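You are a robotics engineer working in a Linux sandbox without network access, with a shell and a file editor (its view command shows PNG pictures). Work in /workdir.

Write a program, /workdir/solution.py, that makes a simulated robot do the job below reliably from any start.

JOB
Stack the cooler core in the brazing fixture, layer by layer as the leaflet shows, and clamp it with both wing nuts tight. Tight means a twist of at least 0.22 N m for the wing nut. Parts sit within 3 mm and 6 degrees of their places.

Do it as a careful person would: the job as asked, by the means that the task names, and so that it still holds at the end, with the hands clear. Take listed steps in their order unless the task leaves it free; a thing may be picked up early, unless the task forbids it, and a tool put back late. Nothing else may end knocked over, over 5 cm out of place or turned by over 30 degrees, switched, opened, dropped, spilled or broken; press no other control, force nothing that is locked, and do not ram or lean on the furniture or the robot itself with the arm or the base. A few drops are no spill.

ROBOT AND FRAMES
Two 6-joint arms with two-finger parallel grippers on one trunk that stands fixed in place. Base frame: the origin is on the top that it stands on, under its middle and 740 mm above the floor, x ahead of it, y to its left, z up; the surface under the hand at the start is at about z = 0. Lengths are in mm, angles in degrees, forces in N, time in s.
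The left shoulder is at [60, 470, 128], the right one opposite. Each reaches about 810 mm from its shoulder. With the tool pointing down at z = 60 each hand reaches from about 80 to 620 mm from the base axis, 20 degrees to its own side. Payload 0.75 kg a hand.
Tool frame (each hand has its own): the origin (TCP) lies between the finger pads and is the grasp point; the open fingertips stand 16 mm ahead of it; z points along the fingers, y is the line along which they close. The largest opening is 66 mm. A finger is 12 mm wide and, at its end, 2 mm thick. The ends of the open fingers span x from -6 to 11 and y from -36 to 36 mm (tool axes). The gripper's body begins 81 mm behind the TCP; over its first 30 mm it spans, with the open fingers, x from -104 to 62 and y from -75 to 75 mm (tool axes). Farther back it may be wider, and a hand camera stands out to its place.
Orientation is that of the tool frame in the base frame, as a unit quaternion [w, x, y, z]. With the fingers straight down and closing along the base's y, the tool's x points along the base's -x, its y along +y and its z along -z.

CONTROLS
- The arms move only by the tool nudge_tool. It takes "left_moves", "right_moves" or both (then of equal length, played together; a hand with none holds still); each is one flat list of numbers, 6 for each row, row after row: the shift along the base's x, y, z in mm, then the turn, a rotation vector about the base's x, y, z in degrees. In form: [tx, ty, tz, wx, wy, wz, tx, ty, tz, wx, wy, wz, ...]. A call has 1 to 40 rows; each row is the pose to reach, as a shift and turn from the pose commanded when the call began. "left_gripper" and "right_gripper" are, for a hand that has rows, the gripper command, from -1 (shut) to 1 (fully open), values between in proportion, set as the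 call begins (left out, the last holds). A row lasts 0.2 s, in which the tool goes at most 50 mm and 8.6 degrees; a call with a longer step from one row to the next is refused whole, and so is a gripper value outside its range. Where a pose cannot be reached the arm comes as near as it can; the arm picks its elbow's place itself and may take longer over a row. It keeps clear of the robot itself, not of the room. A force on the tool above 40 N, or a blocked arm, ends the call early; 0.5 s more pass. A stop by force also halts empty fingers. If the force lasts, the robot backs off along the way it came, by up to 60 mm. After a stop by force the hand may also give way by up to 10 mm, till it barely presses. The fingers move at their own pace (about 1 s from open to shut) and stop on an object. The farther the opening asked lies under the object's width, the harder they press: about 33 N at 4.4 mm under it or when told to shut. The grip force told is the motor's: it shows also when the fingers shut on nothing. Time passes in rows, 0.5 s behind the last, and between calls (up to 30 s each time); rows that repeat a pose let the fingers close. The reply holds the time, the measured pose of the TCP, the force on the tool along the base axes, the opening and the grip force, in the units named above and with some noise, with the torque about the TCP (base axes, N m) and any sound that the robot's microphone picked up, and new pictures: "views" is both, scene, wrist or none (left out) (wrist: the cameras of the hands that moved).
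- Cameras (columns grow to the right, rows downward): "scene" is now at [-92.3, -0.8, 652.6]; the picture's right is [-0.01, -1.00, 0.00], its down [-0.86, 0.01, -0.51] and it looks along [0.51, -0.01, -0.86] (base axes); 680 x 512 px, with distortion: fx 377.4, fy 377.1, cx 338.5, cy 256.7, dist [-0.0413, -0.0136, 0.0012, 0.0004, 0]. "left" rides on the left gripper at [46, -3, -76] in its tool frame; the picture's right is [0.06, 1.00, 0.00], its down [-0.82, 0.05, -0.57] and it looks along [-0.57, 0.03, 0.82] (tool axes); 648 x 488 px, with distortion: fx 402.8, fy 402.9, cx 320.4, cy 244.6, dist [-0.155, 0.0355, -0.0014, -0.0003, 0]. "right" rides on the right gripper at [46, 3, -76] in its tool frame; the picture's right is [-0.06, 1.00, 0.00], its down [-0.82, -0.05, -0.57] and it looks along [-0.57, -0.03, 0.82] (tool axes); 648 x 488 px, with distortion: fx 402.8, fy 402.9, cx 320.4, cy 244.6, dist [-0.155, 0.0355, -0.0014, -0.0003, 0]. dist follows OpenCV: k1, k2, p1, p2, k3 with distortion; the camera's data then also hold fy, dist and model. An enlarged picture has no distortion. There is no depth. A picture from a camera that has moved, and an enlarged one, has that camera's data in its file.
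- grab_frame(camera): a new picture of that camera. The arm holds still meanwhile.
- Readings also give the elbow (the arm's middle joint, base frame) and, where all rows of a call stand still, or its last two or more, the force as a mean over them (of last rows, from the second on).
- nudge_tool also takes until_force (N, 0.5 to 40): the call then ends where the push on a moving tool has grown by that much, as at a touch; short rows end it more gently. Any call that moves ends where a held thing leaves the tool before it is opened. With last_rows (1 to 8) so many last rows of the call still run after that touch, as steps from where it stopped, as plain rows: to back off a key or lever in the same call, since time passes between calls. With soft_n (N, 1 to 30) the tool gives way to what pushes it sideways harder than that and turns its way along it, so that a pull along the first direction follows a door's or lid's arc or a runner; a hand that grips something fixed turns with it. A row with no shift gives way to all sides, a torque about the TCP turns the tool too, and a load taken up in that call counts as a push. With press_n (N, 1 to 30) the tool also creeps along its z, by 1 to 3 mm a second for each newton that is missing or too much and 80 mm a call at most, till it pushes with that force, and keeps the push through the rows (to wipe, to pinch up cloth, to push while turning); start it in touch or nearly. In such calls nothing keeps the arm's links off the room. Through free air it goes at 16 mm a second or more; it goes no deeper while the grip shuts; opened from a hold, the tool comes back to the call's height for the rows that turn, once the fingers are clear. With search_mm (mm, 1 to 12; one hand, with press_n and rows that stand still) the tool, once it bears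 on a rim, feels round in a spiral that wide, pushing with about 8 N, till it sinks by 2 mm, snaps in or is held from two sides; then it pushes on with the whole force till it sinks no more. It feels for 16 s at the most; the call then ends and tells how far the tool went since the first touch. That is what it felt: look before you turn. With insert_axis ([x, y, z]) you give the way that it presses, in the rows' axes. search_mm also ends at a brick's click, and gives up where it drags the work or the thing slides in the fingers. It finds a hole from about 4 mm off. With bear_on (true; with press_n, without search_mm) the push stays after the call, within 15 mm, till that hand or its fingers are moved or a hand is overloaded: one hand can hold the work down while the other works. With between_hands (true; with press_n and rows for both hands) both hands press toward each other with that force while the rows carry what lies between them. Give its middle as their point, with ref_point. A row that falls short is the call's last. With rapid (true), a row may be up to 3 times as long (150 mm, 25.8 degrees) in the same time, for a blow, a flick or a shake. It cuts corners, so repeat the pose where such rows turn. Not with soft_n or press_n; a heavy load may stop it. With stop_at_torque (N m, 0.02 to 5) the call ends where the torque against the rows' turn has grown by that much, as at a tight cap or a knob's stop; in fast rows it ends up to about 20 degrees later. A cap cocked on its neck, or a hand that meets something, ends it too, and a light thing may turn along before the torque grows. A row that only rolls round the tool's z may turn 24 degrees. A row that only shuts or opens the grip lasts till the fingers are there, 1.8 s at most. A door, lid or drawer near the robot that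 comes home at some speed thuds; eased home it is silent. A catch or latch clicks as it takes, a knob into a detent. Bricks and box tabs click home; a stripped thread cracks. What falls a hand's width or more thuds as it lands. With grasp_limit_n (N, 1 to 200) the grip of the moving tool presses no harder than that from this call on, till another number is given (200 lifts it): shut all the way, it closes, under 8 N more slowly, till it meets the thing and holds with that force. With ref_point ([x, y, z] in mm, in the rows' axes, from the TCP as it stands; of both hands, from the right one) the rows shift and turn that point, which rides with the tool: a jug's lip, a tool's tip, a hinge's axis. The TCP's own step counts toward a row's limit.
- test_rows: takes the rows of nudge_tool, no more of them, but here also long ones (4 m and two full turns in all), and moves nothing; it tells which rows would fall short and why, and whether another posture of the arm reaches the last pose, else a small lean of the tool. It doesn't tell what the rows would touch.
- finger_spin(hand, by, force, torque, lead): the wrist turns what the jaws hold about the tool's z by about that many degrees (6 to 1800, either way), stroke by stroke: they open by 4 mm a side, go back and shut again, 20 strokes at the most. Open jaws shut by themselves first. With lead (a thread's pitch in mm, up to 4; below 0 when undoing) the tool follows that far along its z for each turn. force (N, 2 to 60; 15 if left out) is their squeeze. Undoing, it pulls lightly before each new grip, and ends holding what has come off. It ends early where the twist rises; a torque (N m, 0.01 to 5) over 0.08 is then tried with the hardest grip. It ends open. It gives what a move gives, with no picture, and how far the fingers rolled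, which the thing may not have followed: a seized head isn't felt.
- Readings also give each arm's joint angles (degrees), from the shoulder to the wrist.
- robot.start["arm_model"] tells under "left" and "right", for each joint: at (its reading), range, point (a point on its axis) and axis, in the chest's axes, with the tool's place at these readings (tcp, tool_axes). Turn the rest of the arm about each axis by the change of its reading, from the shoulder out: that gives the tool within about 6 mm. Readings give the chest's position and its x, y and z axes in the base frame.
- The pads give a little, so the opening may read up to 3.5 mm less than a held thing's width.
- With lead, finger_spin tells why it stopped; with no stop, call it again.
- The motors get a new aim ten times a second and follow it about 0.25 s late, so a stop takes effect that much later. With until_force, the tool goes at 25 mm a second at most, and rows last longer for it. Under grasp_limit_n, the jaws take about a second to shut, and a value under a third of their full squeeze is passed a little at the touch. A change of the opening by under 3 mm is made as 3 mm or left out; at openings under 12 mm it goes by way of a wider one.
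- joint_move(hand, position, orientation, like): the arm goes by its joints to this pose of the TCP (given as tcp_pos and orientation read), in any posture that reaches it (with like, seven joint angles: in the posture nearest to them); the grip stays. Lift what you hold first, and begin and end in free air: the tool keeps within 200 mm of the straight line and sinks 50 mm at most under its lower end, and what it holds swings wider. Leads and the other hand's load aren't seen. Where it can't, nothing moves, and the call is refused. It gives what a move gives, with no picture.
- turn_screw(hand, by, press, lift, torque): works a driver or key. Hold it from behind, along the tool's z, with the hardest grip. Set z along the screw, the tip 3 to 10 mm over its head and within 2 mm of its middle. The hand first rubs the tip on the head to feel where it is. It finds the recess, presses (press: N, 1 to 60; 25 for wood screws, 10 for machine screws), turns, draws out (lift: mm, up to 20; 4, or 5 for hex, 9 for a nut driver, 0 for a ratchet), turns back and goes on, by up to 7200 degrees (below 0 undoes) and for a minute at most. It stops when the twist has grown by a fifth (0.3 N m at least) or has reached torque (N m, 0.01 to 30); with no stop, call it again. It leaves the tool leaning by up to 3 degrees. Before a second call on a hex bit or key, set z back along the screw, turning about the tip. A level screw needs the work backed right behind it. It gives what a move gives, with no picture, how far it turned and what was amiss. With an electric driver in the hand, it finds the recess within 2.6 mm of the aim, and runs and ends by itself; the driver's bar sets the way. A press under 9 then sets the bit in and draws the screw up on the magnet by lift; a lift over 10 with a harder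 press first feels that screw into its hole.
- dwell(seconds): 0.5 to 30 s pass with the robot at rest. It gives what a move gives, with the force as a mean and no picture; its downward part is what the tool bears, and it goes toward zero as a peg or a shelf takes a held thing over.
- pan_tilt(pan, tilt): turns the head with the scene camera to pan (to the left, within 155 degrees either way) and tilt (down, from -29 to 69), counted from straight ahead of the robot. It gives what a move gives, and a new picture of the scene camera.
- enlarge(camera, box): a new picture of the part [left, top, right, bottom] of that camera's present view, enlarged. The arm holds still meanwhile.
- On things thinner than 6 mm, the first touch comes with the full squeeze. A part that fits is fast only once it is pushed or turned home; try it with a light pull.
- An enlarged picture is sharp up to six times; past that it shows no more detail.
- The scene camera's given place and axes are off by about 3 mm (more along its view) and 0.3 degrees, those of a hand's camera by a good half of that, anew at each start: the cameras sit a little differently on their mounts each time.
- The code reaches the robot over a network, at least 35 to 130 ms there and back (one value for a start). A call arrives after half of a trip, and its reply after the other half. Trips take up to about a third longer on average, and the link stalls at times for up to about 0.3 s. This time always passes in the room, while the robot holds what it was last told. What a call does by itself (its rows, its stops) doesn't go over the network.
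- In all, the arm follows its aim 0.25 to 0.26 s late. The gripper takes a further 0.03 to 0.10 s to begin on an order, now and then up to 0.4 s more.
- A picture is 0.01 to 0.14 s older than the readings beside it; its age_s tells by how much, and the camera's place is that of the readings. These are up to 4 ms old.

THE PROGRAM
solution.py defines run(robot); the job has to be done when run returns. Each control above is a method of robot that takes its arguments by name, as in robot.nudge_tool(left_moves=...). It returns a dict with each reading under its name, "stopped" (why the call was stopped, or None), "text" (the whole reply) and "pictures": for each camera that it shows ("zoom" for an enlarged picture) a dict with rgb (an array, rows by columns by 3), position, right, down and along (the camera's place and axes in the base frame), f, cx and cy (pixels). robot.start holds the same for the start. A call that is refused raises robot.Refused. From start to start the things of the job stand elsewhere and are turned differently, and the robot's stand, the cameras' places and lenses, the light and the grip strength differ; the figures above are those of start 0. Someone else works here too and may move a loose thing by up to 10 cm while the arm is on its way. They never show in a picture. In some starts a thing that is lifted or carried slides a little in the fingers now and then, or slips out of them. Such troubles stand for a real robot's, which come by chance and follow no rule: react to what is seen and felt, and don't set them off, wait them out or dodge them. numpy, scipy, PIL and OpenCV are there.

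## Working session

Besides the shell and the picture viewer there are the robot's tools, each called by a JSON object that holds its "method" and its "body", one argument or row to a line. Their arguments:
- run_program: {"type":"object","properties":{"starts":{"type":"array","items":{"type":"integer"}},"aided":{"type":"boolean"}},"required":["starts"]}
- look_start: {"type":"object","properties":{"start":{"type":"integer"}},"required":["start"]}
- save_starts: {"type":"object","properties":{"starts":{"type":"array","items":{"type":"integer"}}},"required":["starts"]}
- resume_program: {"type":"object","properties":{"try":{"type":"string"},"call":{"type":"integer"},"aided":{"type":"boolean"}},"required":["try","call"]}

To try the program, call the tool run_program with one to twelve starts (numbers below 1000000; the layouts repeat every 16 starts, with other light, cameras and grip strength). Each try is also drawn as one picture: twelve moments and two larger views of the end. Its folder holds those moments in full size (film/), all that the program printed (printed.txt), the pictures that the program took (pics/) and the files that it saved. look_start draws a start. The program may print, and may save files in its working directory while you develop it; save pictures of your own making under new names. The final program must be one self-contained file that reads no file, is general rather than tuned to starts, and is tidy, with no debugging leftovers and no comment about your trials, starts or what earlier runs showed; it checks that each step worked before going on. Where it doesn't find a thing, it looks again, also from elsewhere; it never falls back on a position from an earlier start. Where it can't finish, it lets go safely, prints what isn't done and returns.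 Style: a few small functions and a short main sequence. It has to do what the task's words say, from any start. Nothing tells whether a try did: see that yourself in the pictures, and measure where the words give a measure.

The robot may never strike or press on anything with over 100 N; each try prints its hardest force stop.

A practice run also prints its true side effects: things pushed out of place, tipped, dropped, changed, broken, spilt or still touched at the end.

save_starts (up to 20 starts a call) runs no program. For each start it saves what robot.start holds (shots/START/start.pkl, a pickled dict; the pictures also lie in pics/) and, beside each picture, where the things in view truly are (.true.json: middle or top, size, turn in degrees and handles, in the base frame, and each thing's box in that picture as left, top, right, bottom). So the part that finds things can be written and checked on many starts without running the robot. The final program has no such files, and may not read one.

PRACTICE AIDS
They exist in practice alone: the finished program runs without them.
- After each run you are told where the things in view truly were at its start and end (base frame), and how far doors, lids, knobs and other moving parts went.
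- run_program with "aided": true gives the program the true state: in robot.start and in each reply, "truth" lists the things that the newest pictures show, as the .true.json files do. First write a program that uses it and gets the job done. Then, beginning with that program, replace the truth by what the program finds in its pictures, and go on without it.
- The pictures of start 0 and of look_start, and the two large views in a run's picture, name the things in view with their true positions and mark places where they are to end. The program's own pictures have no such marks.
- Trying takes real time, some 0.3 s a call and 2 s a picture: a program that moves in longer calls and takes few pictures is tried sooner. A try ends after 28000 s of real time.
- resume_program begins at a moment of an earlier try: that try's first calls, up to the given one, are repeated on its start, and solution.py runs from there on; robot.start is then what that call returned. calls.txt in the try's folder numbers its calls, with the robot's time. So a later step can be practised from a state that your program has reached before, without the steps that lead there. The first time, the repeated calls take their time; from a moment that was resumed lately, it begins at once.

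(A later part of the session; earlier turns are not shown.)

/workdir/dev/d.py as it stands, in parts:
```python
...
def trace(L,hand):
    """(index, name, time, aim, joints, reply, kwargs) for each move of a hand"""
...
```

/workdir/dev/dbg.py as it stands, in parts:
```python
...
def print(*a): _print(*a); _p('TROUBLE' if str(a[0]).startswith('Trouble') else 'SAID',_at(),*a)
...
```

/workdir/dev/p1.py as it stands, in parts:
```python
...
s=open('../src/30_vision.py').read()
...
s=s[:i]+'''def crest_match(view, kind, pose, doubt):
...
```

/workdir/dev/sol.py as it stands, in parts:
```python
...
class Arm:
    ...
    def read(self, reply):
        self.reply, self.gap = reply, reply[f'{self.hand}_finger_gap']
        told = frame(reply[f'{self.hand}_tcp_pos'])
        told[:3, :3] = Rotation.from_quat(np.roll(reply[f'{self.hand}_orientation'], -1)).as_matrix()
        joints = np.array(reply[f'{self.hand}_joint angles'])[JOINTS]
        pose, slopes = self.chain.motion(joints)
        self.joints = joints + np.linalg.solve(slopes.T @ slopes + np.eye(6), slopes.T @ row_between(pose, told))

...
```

```bash
cd /workdir/dev; cat > e69.py <<'E'
import re,glob,pickle,numpy as np
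np.set_printoptions(precision=1,suppress=True,linewidth=200)
def v(s): return np.array([float(x) for x in re.findall(r'-?\d+\.\d*',s[s.index('['):s.index(']')])])
import sys
for d in sorted(sum((glob.glob('/workdir/runs/%s_start*'%p) for p in sys.argv[2:]),[])):
    T=open(d+'/trace.txt').read().split('\n')
    nuts=[l.split()[-1] for l in T if l.startswith('  nut True')]
    for i,l in enumerate(T):
        if 'stack_part/head '+sys.argv[1] in l and T[i-1].startswith('  lower'):
            j=i-1
            while T[j].startswith('  lower'): j-=1
            print(d[-3:],'z',np.array([v(x)[2] for x in T[j+1:i]]),'fit',v(l)[:5],'nuts',nuts[-1:],nuts[-4:-3])
E
python3 e69.py "pressure bar" 052 057 058 062
```

```text
264 z [-0.6 -1.1 -0.8 -0.  -0.7 -0.4] fit [ 0.7 -0.  -1.5 -0.8  0.1] nuts ['75.4'] ['74.6']
265 z [2.  2.2 2.  1.1 1.3 0.5] fit [ 0.1  0.3 -0.5 -1.2  0.1] nuts ['75.9'] ['74.8']
266 z [ 0.6  0.  -0.7 -0.7  0.7  1.1] fit [-0.4 -0.  -1.3 -1.6  0.3] nuts ['74.9'] ['74.3']
267 z [ 3.4  3.3  3.3 -0.3 -0.3  0.8] fit [-0.3 -0.   0.2 -1.2  0.4] nuts ['75.2'] ['74.8']
268 z [ 3.1  3.1  3.1 -0.7 -0.4 -0.5] fit [-0.9 -0.2 -1.6 -1.1  0.1] nuts ['75.4'] ['75.8']
270 z [1.8 1.6 1.6 0.6 0.8 0.8] fit [ 0.1  0.2 -0.1 -1.   0. ] nuts ['75.6'] ['74.4']
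271 z [-0.3 -0.1  0.1 -0.1 -0.3 -0.5] fit [-0.5 -0.2 -1.9 -1.   0.1] nuts ['75.5'] ['74.9']
272 z [-0.3 -0.2 -0.2 -0.5 -0.4 -0.3] fit [-0.6 -0.2 -1.8 -0.6  0.3] nuts ['75.5'] ['75.0']
273 z [ 3.3  1.2 -0.3 -0.2  0.1  0. ] fit [-1.  -0.2 -2.  -1.3 -0. ] nuts ['76.3'] ['74.2']
274 z [-0.4 -0.2  1.4  0.2 -0.1 -0.2] fit [ 1.  -0.1 -1.1 -1.4  0.1] nuts ['73.7'] ['74.4']
275 z [ 0.9  0.7 -0.2 -0.1 -0.2 -0.1] fit [-1.1 -0.2 -1.7 -1.3  0.1] nuts ['75.7'] ['75.0']
276 z [3.4 3.3 3.3 3.2 0.4 1.1] fit [ 0.2  0.3  0.   0.6 -0. ] nuts ['76.4'] ['75.5']
277 z [-0.8 -0.6 -0.7 -0.6 -0.6 -0.4] fit [0.1 0.4 0.1 1.4 0.1] nuts ['75.0'] ['75.0']
278 z [ 2.8 -0.5 -0.4 -0.5 -0.6 -0.6] fit [-0.9 -0.1 -1.6 -1.2  0.1] nuts ['75.4'] ['75.7']
279 z [ 1.4  0.9 -0.2 -0.3 -0.1  0. ] fit [-1.  -0.1 -1.3 -1.  -0.1] nuts ['75.5'] ['75.7']
280 z [ 0.5 -0.5  1.3  1.1 -0.1  0.2] fit [ 0.1 -0.3 -2.2 -1.7 -0.1] nuts ['74.8'] ['74.1']
281 z [3.6 3.6 3.6 3.6 1.1 0.8] fit [ 0.5  0.  -1.7 -0.5  0. ] nuts ['76.0'] ['76.0']
282 z [2.8 2.8 2.8 0.8 1.  0.1] fit [-0.1  0.1 -1.5 -1.3  0.2] nuts ['75.0'] ['73.9']
283 z [-0.   0.2 -0.4 -0.4  0.7 -0.2] fit [-0.7 -0.1 -2.6 -1.3 -0.1] nuts ['74.2'] ['74.8']
284 z [-0.1 -0.3 -0.6 -0.4 -0.5 -0.4] fit [-0.9 -0.2 -1.4 -0.7 -0. ] nuts ['75.9'] ['76.3']
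285 z [ 0.2 -0.2  0.  -0.7  1.   1.1] fit [-1.1 -0.2 -1.9 -1.4  0.2] nuts ['74.6'] ['77.5']
286 z [-0.2 -0.   2.5  2.4  2.4  2.3] fit [ 0.6  0.3 -0.3 -0.5 -0.1] nuts ['75.7'] ['74.9']
287 z [1.9 1.3 1.1 1.1 1.2 0.8] fit [ 0.7  0.3 -0.7 -0.7 -0.2] nuts ['75.1'] ['75.0']
288 z [0.8 0.7 0.6 1.  0.9 0.7] fit [-0.3  0.  -1.8 -0.7  0. ] nuts ['76.1'] ['74.9']
290 z [ 0.1 -0.3  0.2  0.2 -0.5 -0.3] fit [-0.  -0.2 -1.7 -1.3 -0.1] nuts ['74.6'] ['75.9']
291 z [ 1.1  0.1 -0.1 -0.1 -0.1 -0.1] fit [-0.7 -0.2 -1.2 -1.3  0.1] nuts ['75.6'] ['75.0']
292 z [0.7 1.1 1.6 1.8 0.5 0.7] fit [-0.1  0.2 -0.   0.4 -0. ] nuts ['77.8'] ['75.4']
293 z [ 0.9 -0.3  1.8  0.5 -0.1  0.3] fit [ 0.9 -0.3 -1.8 -0.9 -0.2] nuts ['75.5'] ['75.3']
294 z [-0.5 -0.1  0.8 -0.6  0.6  0.3] fit [-0.5 -0.1 -1.7 -0.9  0.1] nuts ['74.5'] ['75.0']
295 z [3.2 3.2 3.7 1.2 0.5 0.1] fit [-0.3 -0.1 -1.1 -0.9 -0. ] nuts ['76.0'] ['75.5']
297 z [ 1.  -0.6  0.9  1.  -0.1 -0.3] fit [ 0.5  0.2 -0.7 -0.9  0.2] nuts ['75.6'] ['74.6']
298 z [2.8 2.7 2.7 0.3 0.5 0. ] fit [ 0.   0.1 -1.2 -1.4  0.2] nuts ['75.2'] ['75.3']
299 z [ 1.6  1.5  0.2 -0.6  1.5 -0.3] fit [ 0.5 -0.3 -1.9 -1.8  0. ] nuts ['75.0'] ['74.9']
300 z [ 2.2 -0.7 -0.2 -1.   0.1 -0.5] fit [ 0.2 -0.2 -1.9 -1.2  0.2] nuts ['75.9'] ['75.7']
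302 z [ 1.9  0.9  1.  -0.1  0.2  0.3] fit [-0.7  0.  -1.3 -1.4 -0.1] nuts ['75.3'] ['74.5']
303 z [3.3 3.3 3.2 3.3 3.  3. ] fit [ 0.8  0.2  2.2 -1.2 -0.1] nuts ['79.3'] ['78.4']
304 z [ 2.5  2.5  2.4  2.5 -0.   0. ] fit [ 0.5  0.1 -1.6 -2.1  0.4] nuts ['74.6'] ['75.4']
305 z [4.  3.9 4.  0.9 0.6 0.9] fit [-0.9 -0.  -1.7 -1.3 -0. ] nuts ['76.7'] ['74.7']
306 z [-1.2 -1.1 -0.7 -0.5 -1.  -0.5] fit [ 0.5 -0.1 -1.3 -1.1  0.2] nuts ['74.5'] ['75.4']
307 z [-0.2  0.2 -0.3 -0.5 -0.4 -0.5] fit [-0.8 -0.2 -1.8 -0.8  0.2] nuts ['75.4'] ['74.9']
308 z [2.4 2.4 2.4 0.  0.4 0.4] fit [-0.7  0.3 -0.3 -1.   0.1] nuts ['75.3'] ['74.9']
309 z [ 2.8 -1.1 -0.8 -1.  -0.7 -0.6] fit [-0.6 -0.1  0.   0.5 -0.4] nuts ['75.1'] ['75.0']
310 z [ 0.5  0.6  0.6  0.  -0.3 -0.1] fit [-0.3  0.  -2.  -1.2  0.5] nuts ['75.9'] ['74.9']
311 z [0.6 0.5 0.4 0.4 0.5 0.6] fit [-1.  -0.1 -1.4 -1.1  0.1] nuts ['75.5'] ['75.5']
```

```bash
cd /workdir; ls; ls dev | head -100; wc -l src/*
```

```text
dev
pics
runs
shots
solution.py
src
start0
v.png
v2.png
v3.png
a.txt
b.txt
build.py
cache0.pkl
cache1.pkl
cache10.pkl
cache11.pkl
cache12.pkl
cache13.pkl
cache14.pkl
cache15.pkl
cache2.pkl
cache3.pkl
cache4.pkl
cache5.pkl
cache6.pkl
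cache7.pkl
cache8.pkl
cache9.pkl
cases.py
d.py
dbg.py
drops.py
e1.py
e10.py
e11.py
e12.py
e13.py
e14.py
e15.py
e16.py
e17.py
e2.pkl
e2.py
e20.py
e21.py
e22.py
e23.py
e24.py
e25.py
e26.py
e27.py
e28.py
e29.py
e2b.pkl
e3.py
e30.py
e31.py
e32.py
e33.py
e34.py
e35.py
e36.py
e37.py
e38.py
e39.py
e3b.py
e4.py
e40.py
e41.py
e42.py
e43.py
e44.py
e45.py
e46.py
e47.py
e48.py
e49.py
e5.py
e50.py
e51.py
e52.py
e53.py
e54.py
e55.py
e56.py
e6.py
e60.py
e61.py
e62.py
e63.py
e64.py
e65.py
e66.py
e67.py
e68.py
e69.py
e7.py
e8.py
e9.py
ed.py
exphead.py
kin0.py
m.py
mkfins.py
mkreplay.py
o0.txt
o1.txt
p1.py
p10.py
    90 src/10_geometry.py
   140 src/20_shapes.py
   232 src/30_vision.py
   236 src/40_survey.py
    97 src/45_hunt.py
   338 src/50_arm.py
   249 src/60_bench.py
   380 src/70_handling.py
   137 src/80_nuts.py
    90 src/90_main.py
  1989 total
```

```bash
cd /workdir; cat src/70_handling*
```

```text
# ---------------------------------------------------------------- taking, carrying and leaving things

def approach(bench, arm, pose):
    """Brings a hand to travelling height near a pose, with the other arm out of the way."""
    for other in bench.arms:
        if other is not arm:
            other.park()
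    arm.travel(bench.hover(arm, pose))


def lower(arm, goal, pace=8, within=2, slack=3.5, push=0, **options):
    """Goes down to a pose, bearing down harder while that brings it nearer; it may end up to slack mm above it.

    Gives the push that it took to get there.
    """
    short = np.inf
    for _ in range(4):
        arm.glide(goal, pace, push=push, **options)
        before, short = short, arm.pose[2, 3] - goal[2, 3]
        if short < within:
            return push
        blocked = push > 2 and before - short < 0.7
        push += short / -(arm.chain.motion(arm.joints)[1][2] @ arm.sag(arm.joints))
        if blocked or push > 8:
            break
    if short > max(within + 1.5, slack):
        raise Trouble(f'the {arm.hand} hand met something {short:.0f} mm too early')
    return 0


def rise(bench, arm, height):
    """Goes straight up as far as the arm reaches, to that height at most, and then to travelling height."""
    start = arm.pose
    for way in np.arange(height - start[2, 3], 3, -5):
        if arm.joints_for(raised(start, way), arm.joints) is not None:
            arm.glide(raised(start, way), 15)
            if arm.held and arm.pose[2, 3] < start[2, 3] + way - 12:
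                arm.glide(start, 8, push=0)
                arm.set_gap(arm.gap + 11)
                arm.lose('is caught on something')
            break
    hover = bench.hover(arm, arm.pose)
    if arm.joints_for(hover, arm.joints) is None:
        hover = pointing_down(*hover[:3, 3], yaw_of(hover @ DOWN))
    arm.glide(hover)
    arm.jump(arm.aim)


def look_at(bench, arm, thing, hold):
    """Brings the open hand close over a thing, and gives the thing as the hand's camera sees it."""
    approach(bench, arm, raised(thing.pose @ hold.pose, LOOK_HEIGHT))
    arm.take_bearings(bench.landmarks())
    seen, others = copy(thing), [other for other in bench.things if other is not thing]
    doubt = spread(4, 4, 1 if thing.sure else 3, 0.3, 0.3, 3) if lies_flat(thing.pose) else ASTRAY
    for _ in range(3):
        aimed = seen.pose
        lower(arm, raised(aimed @ hold.pose, LOOK_HEIGHT), 25, 6, **arm.jaws(FULL_GAP))
        if locate(arm.picture(), seen, doubt, others) is None:
            raise Trouble(f'the {thing.kind} is not where it was')
        if np.abs(step_between(aimed, seen.pose)[[0, 1, 5]]).max() < 4:
            break
    return seen


def sort_plates(bench):
    """Tells the thick plates from the thin sheets, whose tops lie lower on the rack and are more bluish."""
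    if set(ON_RACK) & set(missing(bench.things)):
        raise Trouble('one of the plates is not to be seen')
    plates, tops = [thing for thing in bench.things if thing.kind in ON_RACK], []
    for plate in plates:
        plan = bench.plan(plate, plate.pose, plate.pose)
        if plan.arm is None:
            raise Trouble('no arm reaches one of the plates')
        plate.pose = plan.start
        seen = look_at(bench, plan.arm, plate, plan.hold)
        tops.append(seen.pose[2, 3] + seen.size[2])
        plate.pose = flat(*seen.pose[:2, 3], RACK_TOP, yaw_of(seen.pose))
        rise(bench, plan.arm, 0)
    bench.before = bench.overview()
    blues = [bench.before[0].blueness(apply(plate.pose, lattice(block(140, 40, 0), (10, 10, 10)))) for plate in plates]
    for kind, k in zip(sorted(plate.kind for plate in plates), np.argsort(np.multiply(blues, 30) - tops)):
        plates[k].kind, plates[k].sure = kind, True


def take(bench, plan):
    """Grips a thing; the jaws centre and square it."""
    thing, arm, hold = plan.thing, plan.arm, plan.hold
    thing.pose = plan.start
    arm.tried += [plan.start @ hold.pose, plan.end @ hold.pose]
    goal = look_at(bench, arm, thing, hold).pose @ hold.pose
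    arm.glide(raised(goal, 18), **arm.jaws(hold.opening))
    lower(arm, goal, slack=7 if thing.kind in ON_RACK else 4)
    arm.trim(raised(goal, max(arm.pose[2, 3] - goal[2, 3], 0)), 1, 3, push=0)
    arm.set_gap(0, grasp_limit_n=GRIPS[thing.kind][1])
    if not -6 < arm.gap - hold.width < 2:
        raise Trouble(f'the jaws closed to {arm.gap:.0f} mm on the {thing.kind}')
    arm.hold, arm.grip = hold, moved(np.eye(4), step_between(arm.pose, goal) * (1, 0, 1, 0, 1, 0)) @ inverse(hold.pose)
    if plan.sliding:
        arm.glide(raised(plan.end @ inverse(arm.grip), 1), 10, push=0)
    bench.vacate(thing)
    arm.held, thing.astray = thing, False


def lift(bench, arm):
    """Lifts the held thing; one that lay in the fixture goes straight up past the studs."""
    inside = np.linalg.norm(row_between(arm.pose @ arm.grip, bench.fixture.pose)[:2]) < STUD_X
    rise(bench, arm, max(arm.pose[2, 3] + LOOK_HEIGHT, inside * (STUD_TOP + 25)))


def check_grip(arm):
    """Measures by the hand's camera how the held thing sits in the fingers. Gives the view and the doubt left."""
    thing, view = arm.held, arm.picture()
    thing.pose = arm.pose @ arm.grip
    closer = copy(view)
    closer.open = view.open | (thing.kind == 'short bar')  # its ends, at the fingers, tell how far off it is
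    play = spread(3, 1, 2, 4, 3, 1.5) if thing.kind == 'wing nut' else spread(3, 1, 2, 0.7, 3, 0.7)
    doubt = locate(closer, thing, play, must_tell=[int(thing.size[0] > 100)])
    if doubt is None:
        raise Trouble(f'the {thing.kind} does not show between the fingers')
    arm.grip = inverse(arm.pose) @ thing.pose
    return view, doubt


def check_aim(bench, arm):
    """Measures the held thing against the fixture: a long one from the head, a short one from the hand."""
    thing, error = arm.held, spread([0.8] * 3, [0.15] * 3)
    if thing.kind in CRESTS:
        seen = Thing(thing.kind, arm.pose @ arm.grip)
        locate(arm.hide_in(bench.close_up()), seen, spread(3, 1.5, 1, 1, 1, 1.5))
        arm.grip = arm.grip @ flat(x=step_between(arm.pose @ arm.grip, seen.pose)[0])
        return
    view, doubt = check_grip(arm)
    if thing.size[0] > 100:
        lengthwise = spread(2.5 * (thing.kind == 'long bar'), [0] * 5)
        locate(arm.hide_in(bench.close_up()), thing, doubt + error + lengthwise)
    else:
        seen = Thing('fixture', bench.fixture.pose)
        locate(view, seen, error, [thing, *bench.stack()])
        thing.pose = bench.fixture.pose @ inverse(seen.pose) @ thing.pose
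    arm.grip = inverse(arm.pose) @ thing.pose


def let_go(bench, arm, height):
    """Stops pushing, opens the fingers a little and draws the hand away upward."""
    arm.follow([arm.joints], push=arm.held.weight / 2)
    thing, arm.held = arm.held, None
    thing.pose = arm.pose @ arm.grip
    arm.set_gap(arm.gap + 11)
    rise(bench, arm, height)


def set_down(bench, arm, spot, sliding=False):
    """Leaves the held thing on the table or the rack."""
    thing, goal = arm.held, spot @ inverse(arm.grip)
    if not sliding:
        approach(bench, arm, raised(goal, LOOK_HEIGHT))
        lower(arm, raised(goal, LOOK_HEIGHT), 25, 6)
        lower(arm, goal, slack=20)
    let_go(bench, arm, goal[2, 3] + LOOK_HEIGHT)
    thing.pose = thing.home = flat(*thing.pose[:2, 3], spot[2, 3] * lies_flat(spot), yaw_of(thing.pose))
    thing.astray = not lies_flat(spot)


def put_back(bench, arm):
    """Leaves the held thing where it came from, or else on a free spot, as upright as the hand can lean."""
    thing, heights, tool = arm.held, bench.heights(without=arm.held), inverse(arm.grip)
    lean = np.degrees(np.arctan2(tool[2, 0], -tool[2, 2]))
    tipped = frame(turn=tool[:3, 1] * (np.clip(lean, -MOST_LEAN[-1], MOST_LEAN[1]) - lean))
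    tipped = raised(tipped, -lowest(thing, tipped))
    spots = [pose @ tipped for spot in (thing.home, *bench.free_spots(thing)[:600:3]) for pose in both_ways(spot)]
    set_down(bench, arm, min(spots, key=lambda spot: max(bench.effort(arm, arm.hold, spot, LOOK_HEIGHT, heights, 0), 8)))


def track_down(bench, thing):
    """Finds a thing that got away: roughly by what has changed in the head's pictures, then from a hand as well."""
    evidence, ground = [changes(*pair) for pair in zip(bench.overview(), bench.before)], relief(bench.bodies(thing))
    middle = hunt(thing, evidence, ground, thing.pose[:3, 3], 100)[:3, 3]
    views = [bench.head.close_up(middle + block(1, 1, 0) * (max(thing.size) + 40))]
    arm = min(bench.arms, key=lambda arm: arm.stretch(frame(middle) @ DOWN))
    for yaw in (-50, -140):
        approach(bench, arm, flat(*middle, yaw * arm.side) @ pointing_down(-60, 0, 0))
        views.append(arm.picture())
    pose = hunt(thing, evidence + [features(view, thing) for view in views], ground, middle, 40)
    others = [(other.shape, other.pose, 0) for other in bench.things if other is not thing]

    def scene(view):
        return lambda x: [(shape, inverse(view.pose) @ place, weight)
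                          for shape, place, weight in [(thing.shape, moved(pose, x), 1), *others]]
    fit = Fit([(view, scene(view)) for view in views], spread(1, 1, 0.5, 0.1, 0.1, 1) if lies_flat(pose) else ASTRAY / 4)
    if fit.quality() < 0.45:
        raise Trouble(f'the {thing.kind} is not to be found')
    thing.pose = pose if thing.kind in CRESTS else moved(pose, fit.x)


def drag_clear(bench, thing):
    """Draws a thing that no hand can grip to a bare place, with shut fingers on its top near the rim."""
    best, heights, bare = Plan(MOST_COST), bench.heights(without=thing), bench.bare(thing, 6)
    for x, y in set(product(*np.outer(np.maximum(np.subtract(thing.size[:2], 16), 0), (-0.5, 0, 0.5)))) - {(0, 0)}:
        ends = (thing.pose @ flat(*np.array([x, y]) * way / np.hypot(x, y)) for way in range(60, 141, 20))
        if (end := next(filter(bare, ends), None)) is None:
            continue
        later = min(bench.plan(thing, end, end, rough=True).cost, 60)
        for arm, yaw, lean in product(bench.arms, range(0, 360, 45), (0, 25)):
            hold = Hold(thing.kind, 0, lean)
            hold.pose, hold.opening = pointing_down(x, y, thing.size[2] + lean / 11, yaw, lean) @ frame(-TIP), 0
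            cost = later + hold.cost + sum(bench.effort(arm, hold, pose, LOOK_HEIGHT, heights, 0) for pose in (thing.pose, end))
            best = min(best, Plan(cost, thing, arm, hold, thing.pose, end), key=first)
    if best.arm:
        best.arm.tried.append(best.start @ best.hold.pose)
        touch = look_at(bench, best.arm, thing, best.hold).pose @ best.hold.pose
        lower(best.arm, raised(touch, 4), **best.arm.jaws(0))
        best.arm.glide(raised(touch, -1), 2, push=3)
        bench.vacate(thing)
        thing.pose, thing.astray = best.end, True
        best.arm.glide(frame((best.end - best.start)[:3, 3]) @ best.arm.pose, 5, push=3)
        rise(bench, best.arm, LOOK_HEIGHT + best.arm.pose[2, 3])


def fetch(bench, kind, goal, clearance):
    """Takes the handiest thing of a kind in a grip that suits the goal, by way of another spot if need be.

    Gives the arm, and the goal turned the way round that suits it.
    """
    if not bench.loose(kind):
        raise Trouble(f'no {kind} is to be seen')
    direct = plan = min((bench.plan(thing, thing.pose, goal, clearance) for thing in bench.loose(kind)), key=first)
    for relay in (relay for thing in bench.loose(kind) if direct.cost > 5 for relay in bench.relays(thing)):
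        if relay.cost + 4 < plan.cost:
            cost = relay.cost + 4 + bench.plan(relay.thing, relay.end, goal, clearance).cost
            plan = min(plan, relay._replace(cost=cost), key=first)
    if plan.arm is None:
        drag_clear(bench, bench.loose(kind)[0])
        raise Trouble(f'no arm could bring the {kind} to its place')
    take(bench, plan)
    if not plan.sliding:
        lift(bench, plan.arm)
    if plan is direct:
        return plan.arm, plan.end
    set_down(bench, plan.arm, plan.end, plan.sliding)
    return fetch(bench, kind, goal, clearance)


# ---------------------------------------------------------------- the stack

Part = namedtuple('Part', 'kind place way', defaults=[(0, 0), [(0, 0, 0)]])  # in the fixture's frame, on its layer

# First a bar, then the fin, which is brought up to it, then the other bar into the room that is left.
WIDE = [Part('short bar', (75, 0), [(74.5, 0, 1)]),
        Part('wide fin', (1, 0), [(-5.6, 0, 2), (3.5, 0, 1)]),
        Part('short bar', (-75, 0), [(-74.2, 0, 14), (-77.5, 0, 12), (-77, 0, 3), (-75.5, 0, 1)])]
NARROW = [Part('long bar', (0, 22), [(0, 21.5, 1)]),
          Part('narrow fin', (0, -7.5), [(0, -7.5, 0.5)]),
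          Part('long bar', (0, -22), [(0, -21.2, 15), (0, -22.8, 12), (0, -22.5, 1)])]
# The top parts are eased to and fro, off the shoulders below the studs' threads.
TOP_PLATE = [Part('thick plate', way=[(0, 0, 16), (3, 0, 14), (-3, 0, 11), (3, 0, 9), (0, 0, 0)])]
GRAPHITE = [Part('graphite block', way=[(0, 0, 13), (3, 0, 10), (-3, 0, 7), (3, 0, 4), (0, 0, 0)])]
CLAMP = [Part('pressure bar', way=[(0, 0, 0), (1.5, 0, 0), (0, 1.5, 0), (-1.5, 0, 0), (0, -1.5, 0), (0, 0, 0)])]
SHEET = [Part('thin sheet')]
LAYERS = [[Part('thick plate')], WIDE, SHEET, NARROW, SHEET, WIDE, TOP_PLATE, GRAPHITE, CLAMP]


def line_up(bench, arm, pose):
    """Brings the held thing to a pose just over the studs, and makes sure by the cameras that it is there."""
    approach(bench, arm, pose @ inverse(arm.grip))
    if arm.held.kind not in CRESTS:
        check_grip(arm)
    arm.reach(pose @ inverse(arm.grip))
    for limit in (1.2, 1.2, 1.6, 2):
        check_aim(bench, arm)
        error = step_between(pose, arm.pose @ arm.grip)
        arm.trim(pose @ inverse(arm.grip))
        if np.abs(error[[0, 1, 5]] * (1, 1, 1.5)).max() < limit:
            return
    raise Trouble(f'the {arm.held.kind} does not come to rest over its place')


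def thread_on(bench, arm, pose):
    """Lets the held thing down from a pose over the studs' plain tips, gently till it is sure to be on them."""
    thing = arm.held
    underside = thing.shape.points[thing.shape.points[:, 2] == 0]
    for _ in range(4):
        line_up(bench, arm, pose)
        arm.glide(raised(pose, -13) @ inverse(arm.grip), 2, push=0)
        check_grip(arm)
        straight = (np.abs(step_between(pose, thing.pose)[[0, 1, 3, 4]]) < (2.2, 2.2, 5, 5)).all()
        if straight and apply(thing.pose, underside)[:, 2].max() < STUD_TOP - 2.5:
            return
        rise(bench, arm, arm.pose[2, 3] + 20)
    raise Trouble(f'the {thing.kind} does not go over the studs')


def lies_at(thing, place):
    """Whether a thing's pose, either way round, is as near to its place as the cameras can tell."""
    limits = [4.5 if length <= 10 else 2.8 for length in thing.size[:2]] + [3.3, 6, 2.2, 4]
    if thing.kind in CRESTS:
        limits[1] = 8
    return any((np.abs(step_between(place, pose)) < limits).all() for pose in both_ways(thing.pose))


def rides(view, thing, place):
    """Whether it is a wide fin with an end propped up: the head then sees its crests beyond its far edge."""
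    def far_edge(x):
        across, along = np.arange(x - 4.5, x + 4.6, 0.5), np.arange(20, 40, 0.5)
        points = np.stack(np.broadcast_arrays(across[:, None], along, thing.size[2]), -1)
        contrast = np.log(view.colours(view.pixels(apply(into_view, points))).mean(2) + 25).std(0)
        return along[np.argmax(np.cumsum(contrast - contrast[:10].mean() / 2))]
    into_view = inverse(view.pose) @ place
    return thing.kind == 'wide fin' and max(far_edge(-62), far_edge(62)) > 30


def point_at(bench, thing, place, shifts):
    """Leads shut fingers, turned as if to grip a thing at a place, through some shifts from there. Gives the arm."""
    plan, push = bench.plan(thing, place, place), 0
    if plan.arm is None:
        raise Trouble(f'no arm reaches the {thing.kind} in the fixture')
    poses = [frame(place[:3, :3] @ shift) @ plan.start @ plan.hold.pose for shift in shifts]
    approach(bench, plan.arm, poses[0])
    lower(plan.arm, poses[0], 25, 6, **plan.arm.jaws(0))
    for pose in poses[1:]:
        push = lower(plan.arm, pose, 4, slack=5, push=push)
    return plan.arm


def push_fin_home(bench, level):
    """Pushes the narrow fin up to the first long bar."""
    fin = next(thing for thing in bench.stack() if thing.kind == 'narrow fin')
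    middle = bench.fixture.pose @ flat(0, 0, level + 1)
    arm = point_at(bench, fin, middle, [(0, -34, 20), (0, -34, 0), (0, -25, 0), (0, -15, 0), (0, -22, 2)])
    rise(bench, arm, STUD_TOP + 25)
    fin.pose = middle @ flat(0, 1, -1)


def drag_bar(bench, bar, place):
    """Draws a long bar lengthwise to its place with the fingertips on its top."""
    arm = point_at(bench, bar, place, [(0, 0, 25), (0, 0, 9)])
    arm.glide(raised(arm.pose, -3.5), 2, push=3)
    arm.trim(frame(-step_between(place, bar.pose)[0] * place[:3, 0]) @ arm.pose, 0.5, push=3)
    rise(bench, arm, STUD_TOP + 25)


def lay_in(bench, part, level):
    """Brings a part and lowers it, along the points of its way, onto the layer whose top is at that level."""
    crowded = part is NARROW[-1]  # the fin leaves no room for a finger, so the bar drops the last bit
    if crowded:
        push_fin_home(bench, level)
    planned = bench.fixture.pose @ flat(*part.way[0][:2], level + 4 - min(GRIPS[part.kind][0], 0))
    arm, entry = fetch(bench, part.kind, planned, STUD_TOP + 1 - level)
    thing, turn, push = arm.held, inverse(planned) @ entry, 0
    (thread_on if part in CLAMP else line_up)(bench, arm, raised(entry, STUD_TOP + 1 - level))
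    least = max(0, (9.7 if crowded else 0.7) - apply(inverse(arm.grip), FINGER[[0, 4]])[:, 2].min())
    for count, (x, y, z) in enumerate(part.way):
        pose = bench.fixture.pose @ flat(x, y, level + max(z, least)) @ turn @ inverse(arm.grip)
        push = lower(arm, pose, 3 if count else 8, slack=3.5 if crowded else 5.5, push=push)
        if part.kind in ('short bar', 'long bar') and count in (0, len(part.way) - 1):
            arm.trim(pose, 0.8, 3, push=push)
    let_go(bench, arm, STUD_TOP + 25)
    return thing


def stack_part(bench, part, level):
    """Lays a part in its place and checks by the head camera that it lies there, unless it has dropped right into it."""
    spot = flat(*part.place, level)
    place = bench.fixture.pose @ spot
    dropped_in = next((thing for thing in bench.loose(part.kind)
                       if lies_at(thing, place) and not rides(bench.close_up(), thing, place)), None)
    thing = dropped_in or lay_in(bench, part, level)
    thing.astray, thing.pose = True, place
    for drags_left in range(3 * (part.kind == 'long bar'), -1, -1):
        views, screens = bench.overview(), [*bench.stack(), bench.fixture]
        place = bench.fixture.pose @ spot
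        play = spread(5 if part.kind == 'long bar' else 2, 2, 1, 1, 1, 1.5) if any(part.place) else spread(1, 0.5, 3, 2, 2, 0.3)
        shows = locate(views[1], thing, play, screens, least=0.85 if part.kind == 'short bar' else 0.45) is not None
        if not (drags_left and shows and abs(step_between(place, thing.pose)[0]) > 1.8):
            break
        drag_bar(bench, thing, place)
    if not (dropped_in or shows and lies_at(thing, place) and not rides(views[1], thing, place)):
        raise Trouble(f'the {part.kind} does not lie in its place')
    bench.before, thing.pose, thing.stacked, thing.astray = views, place, True, False
```

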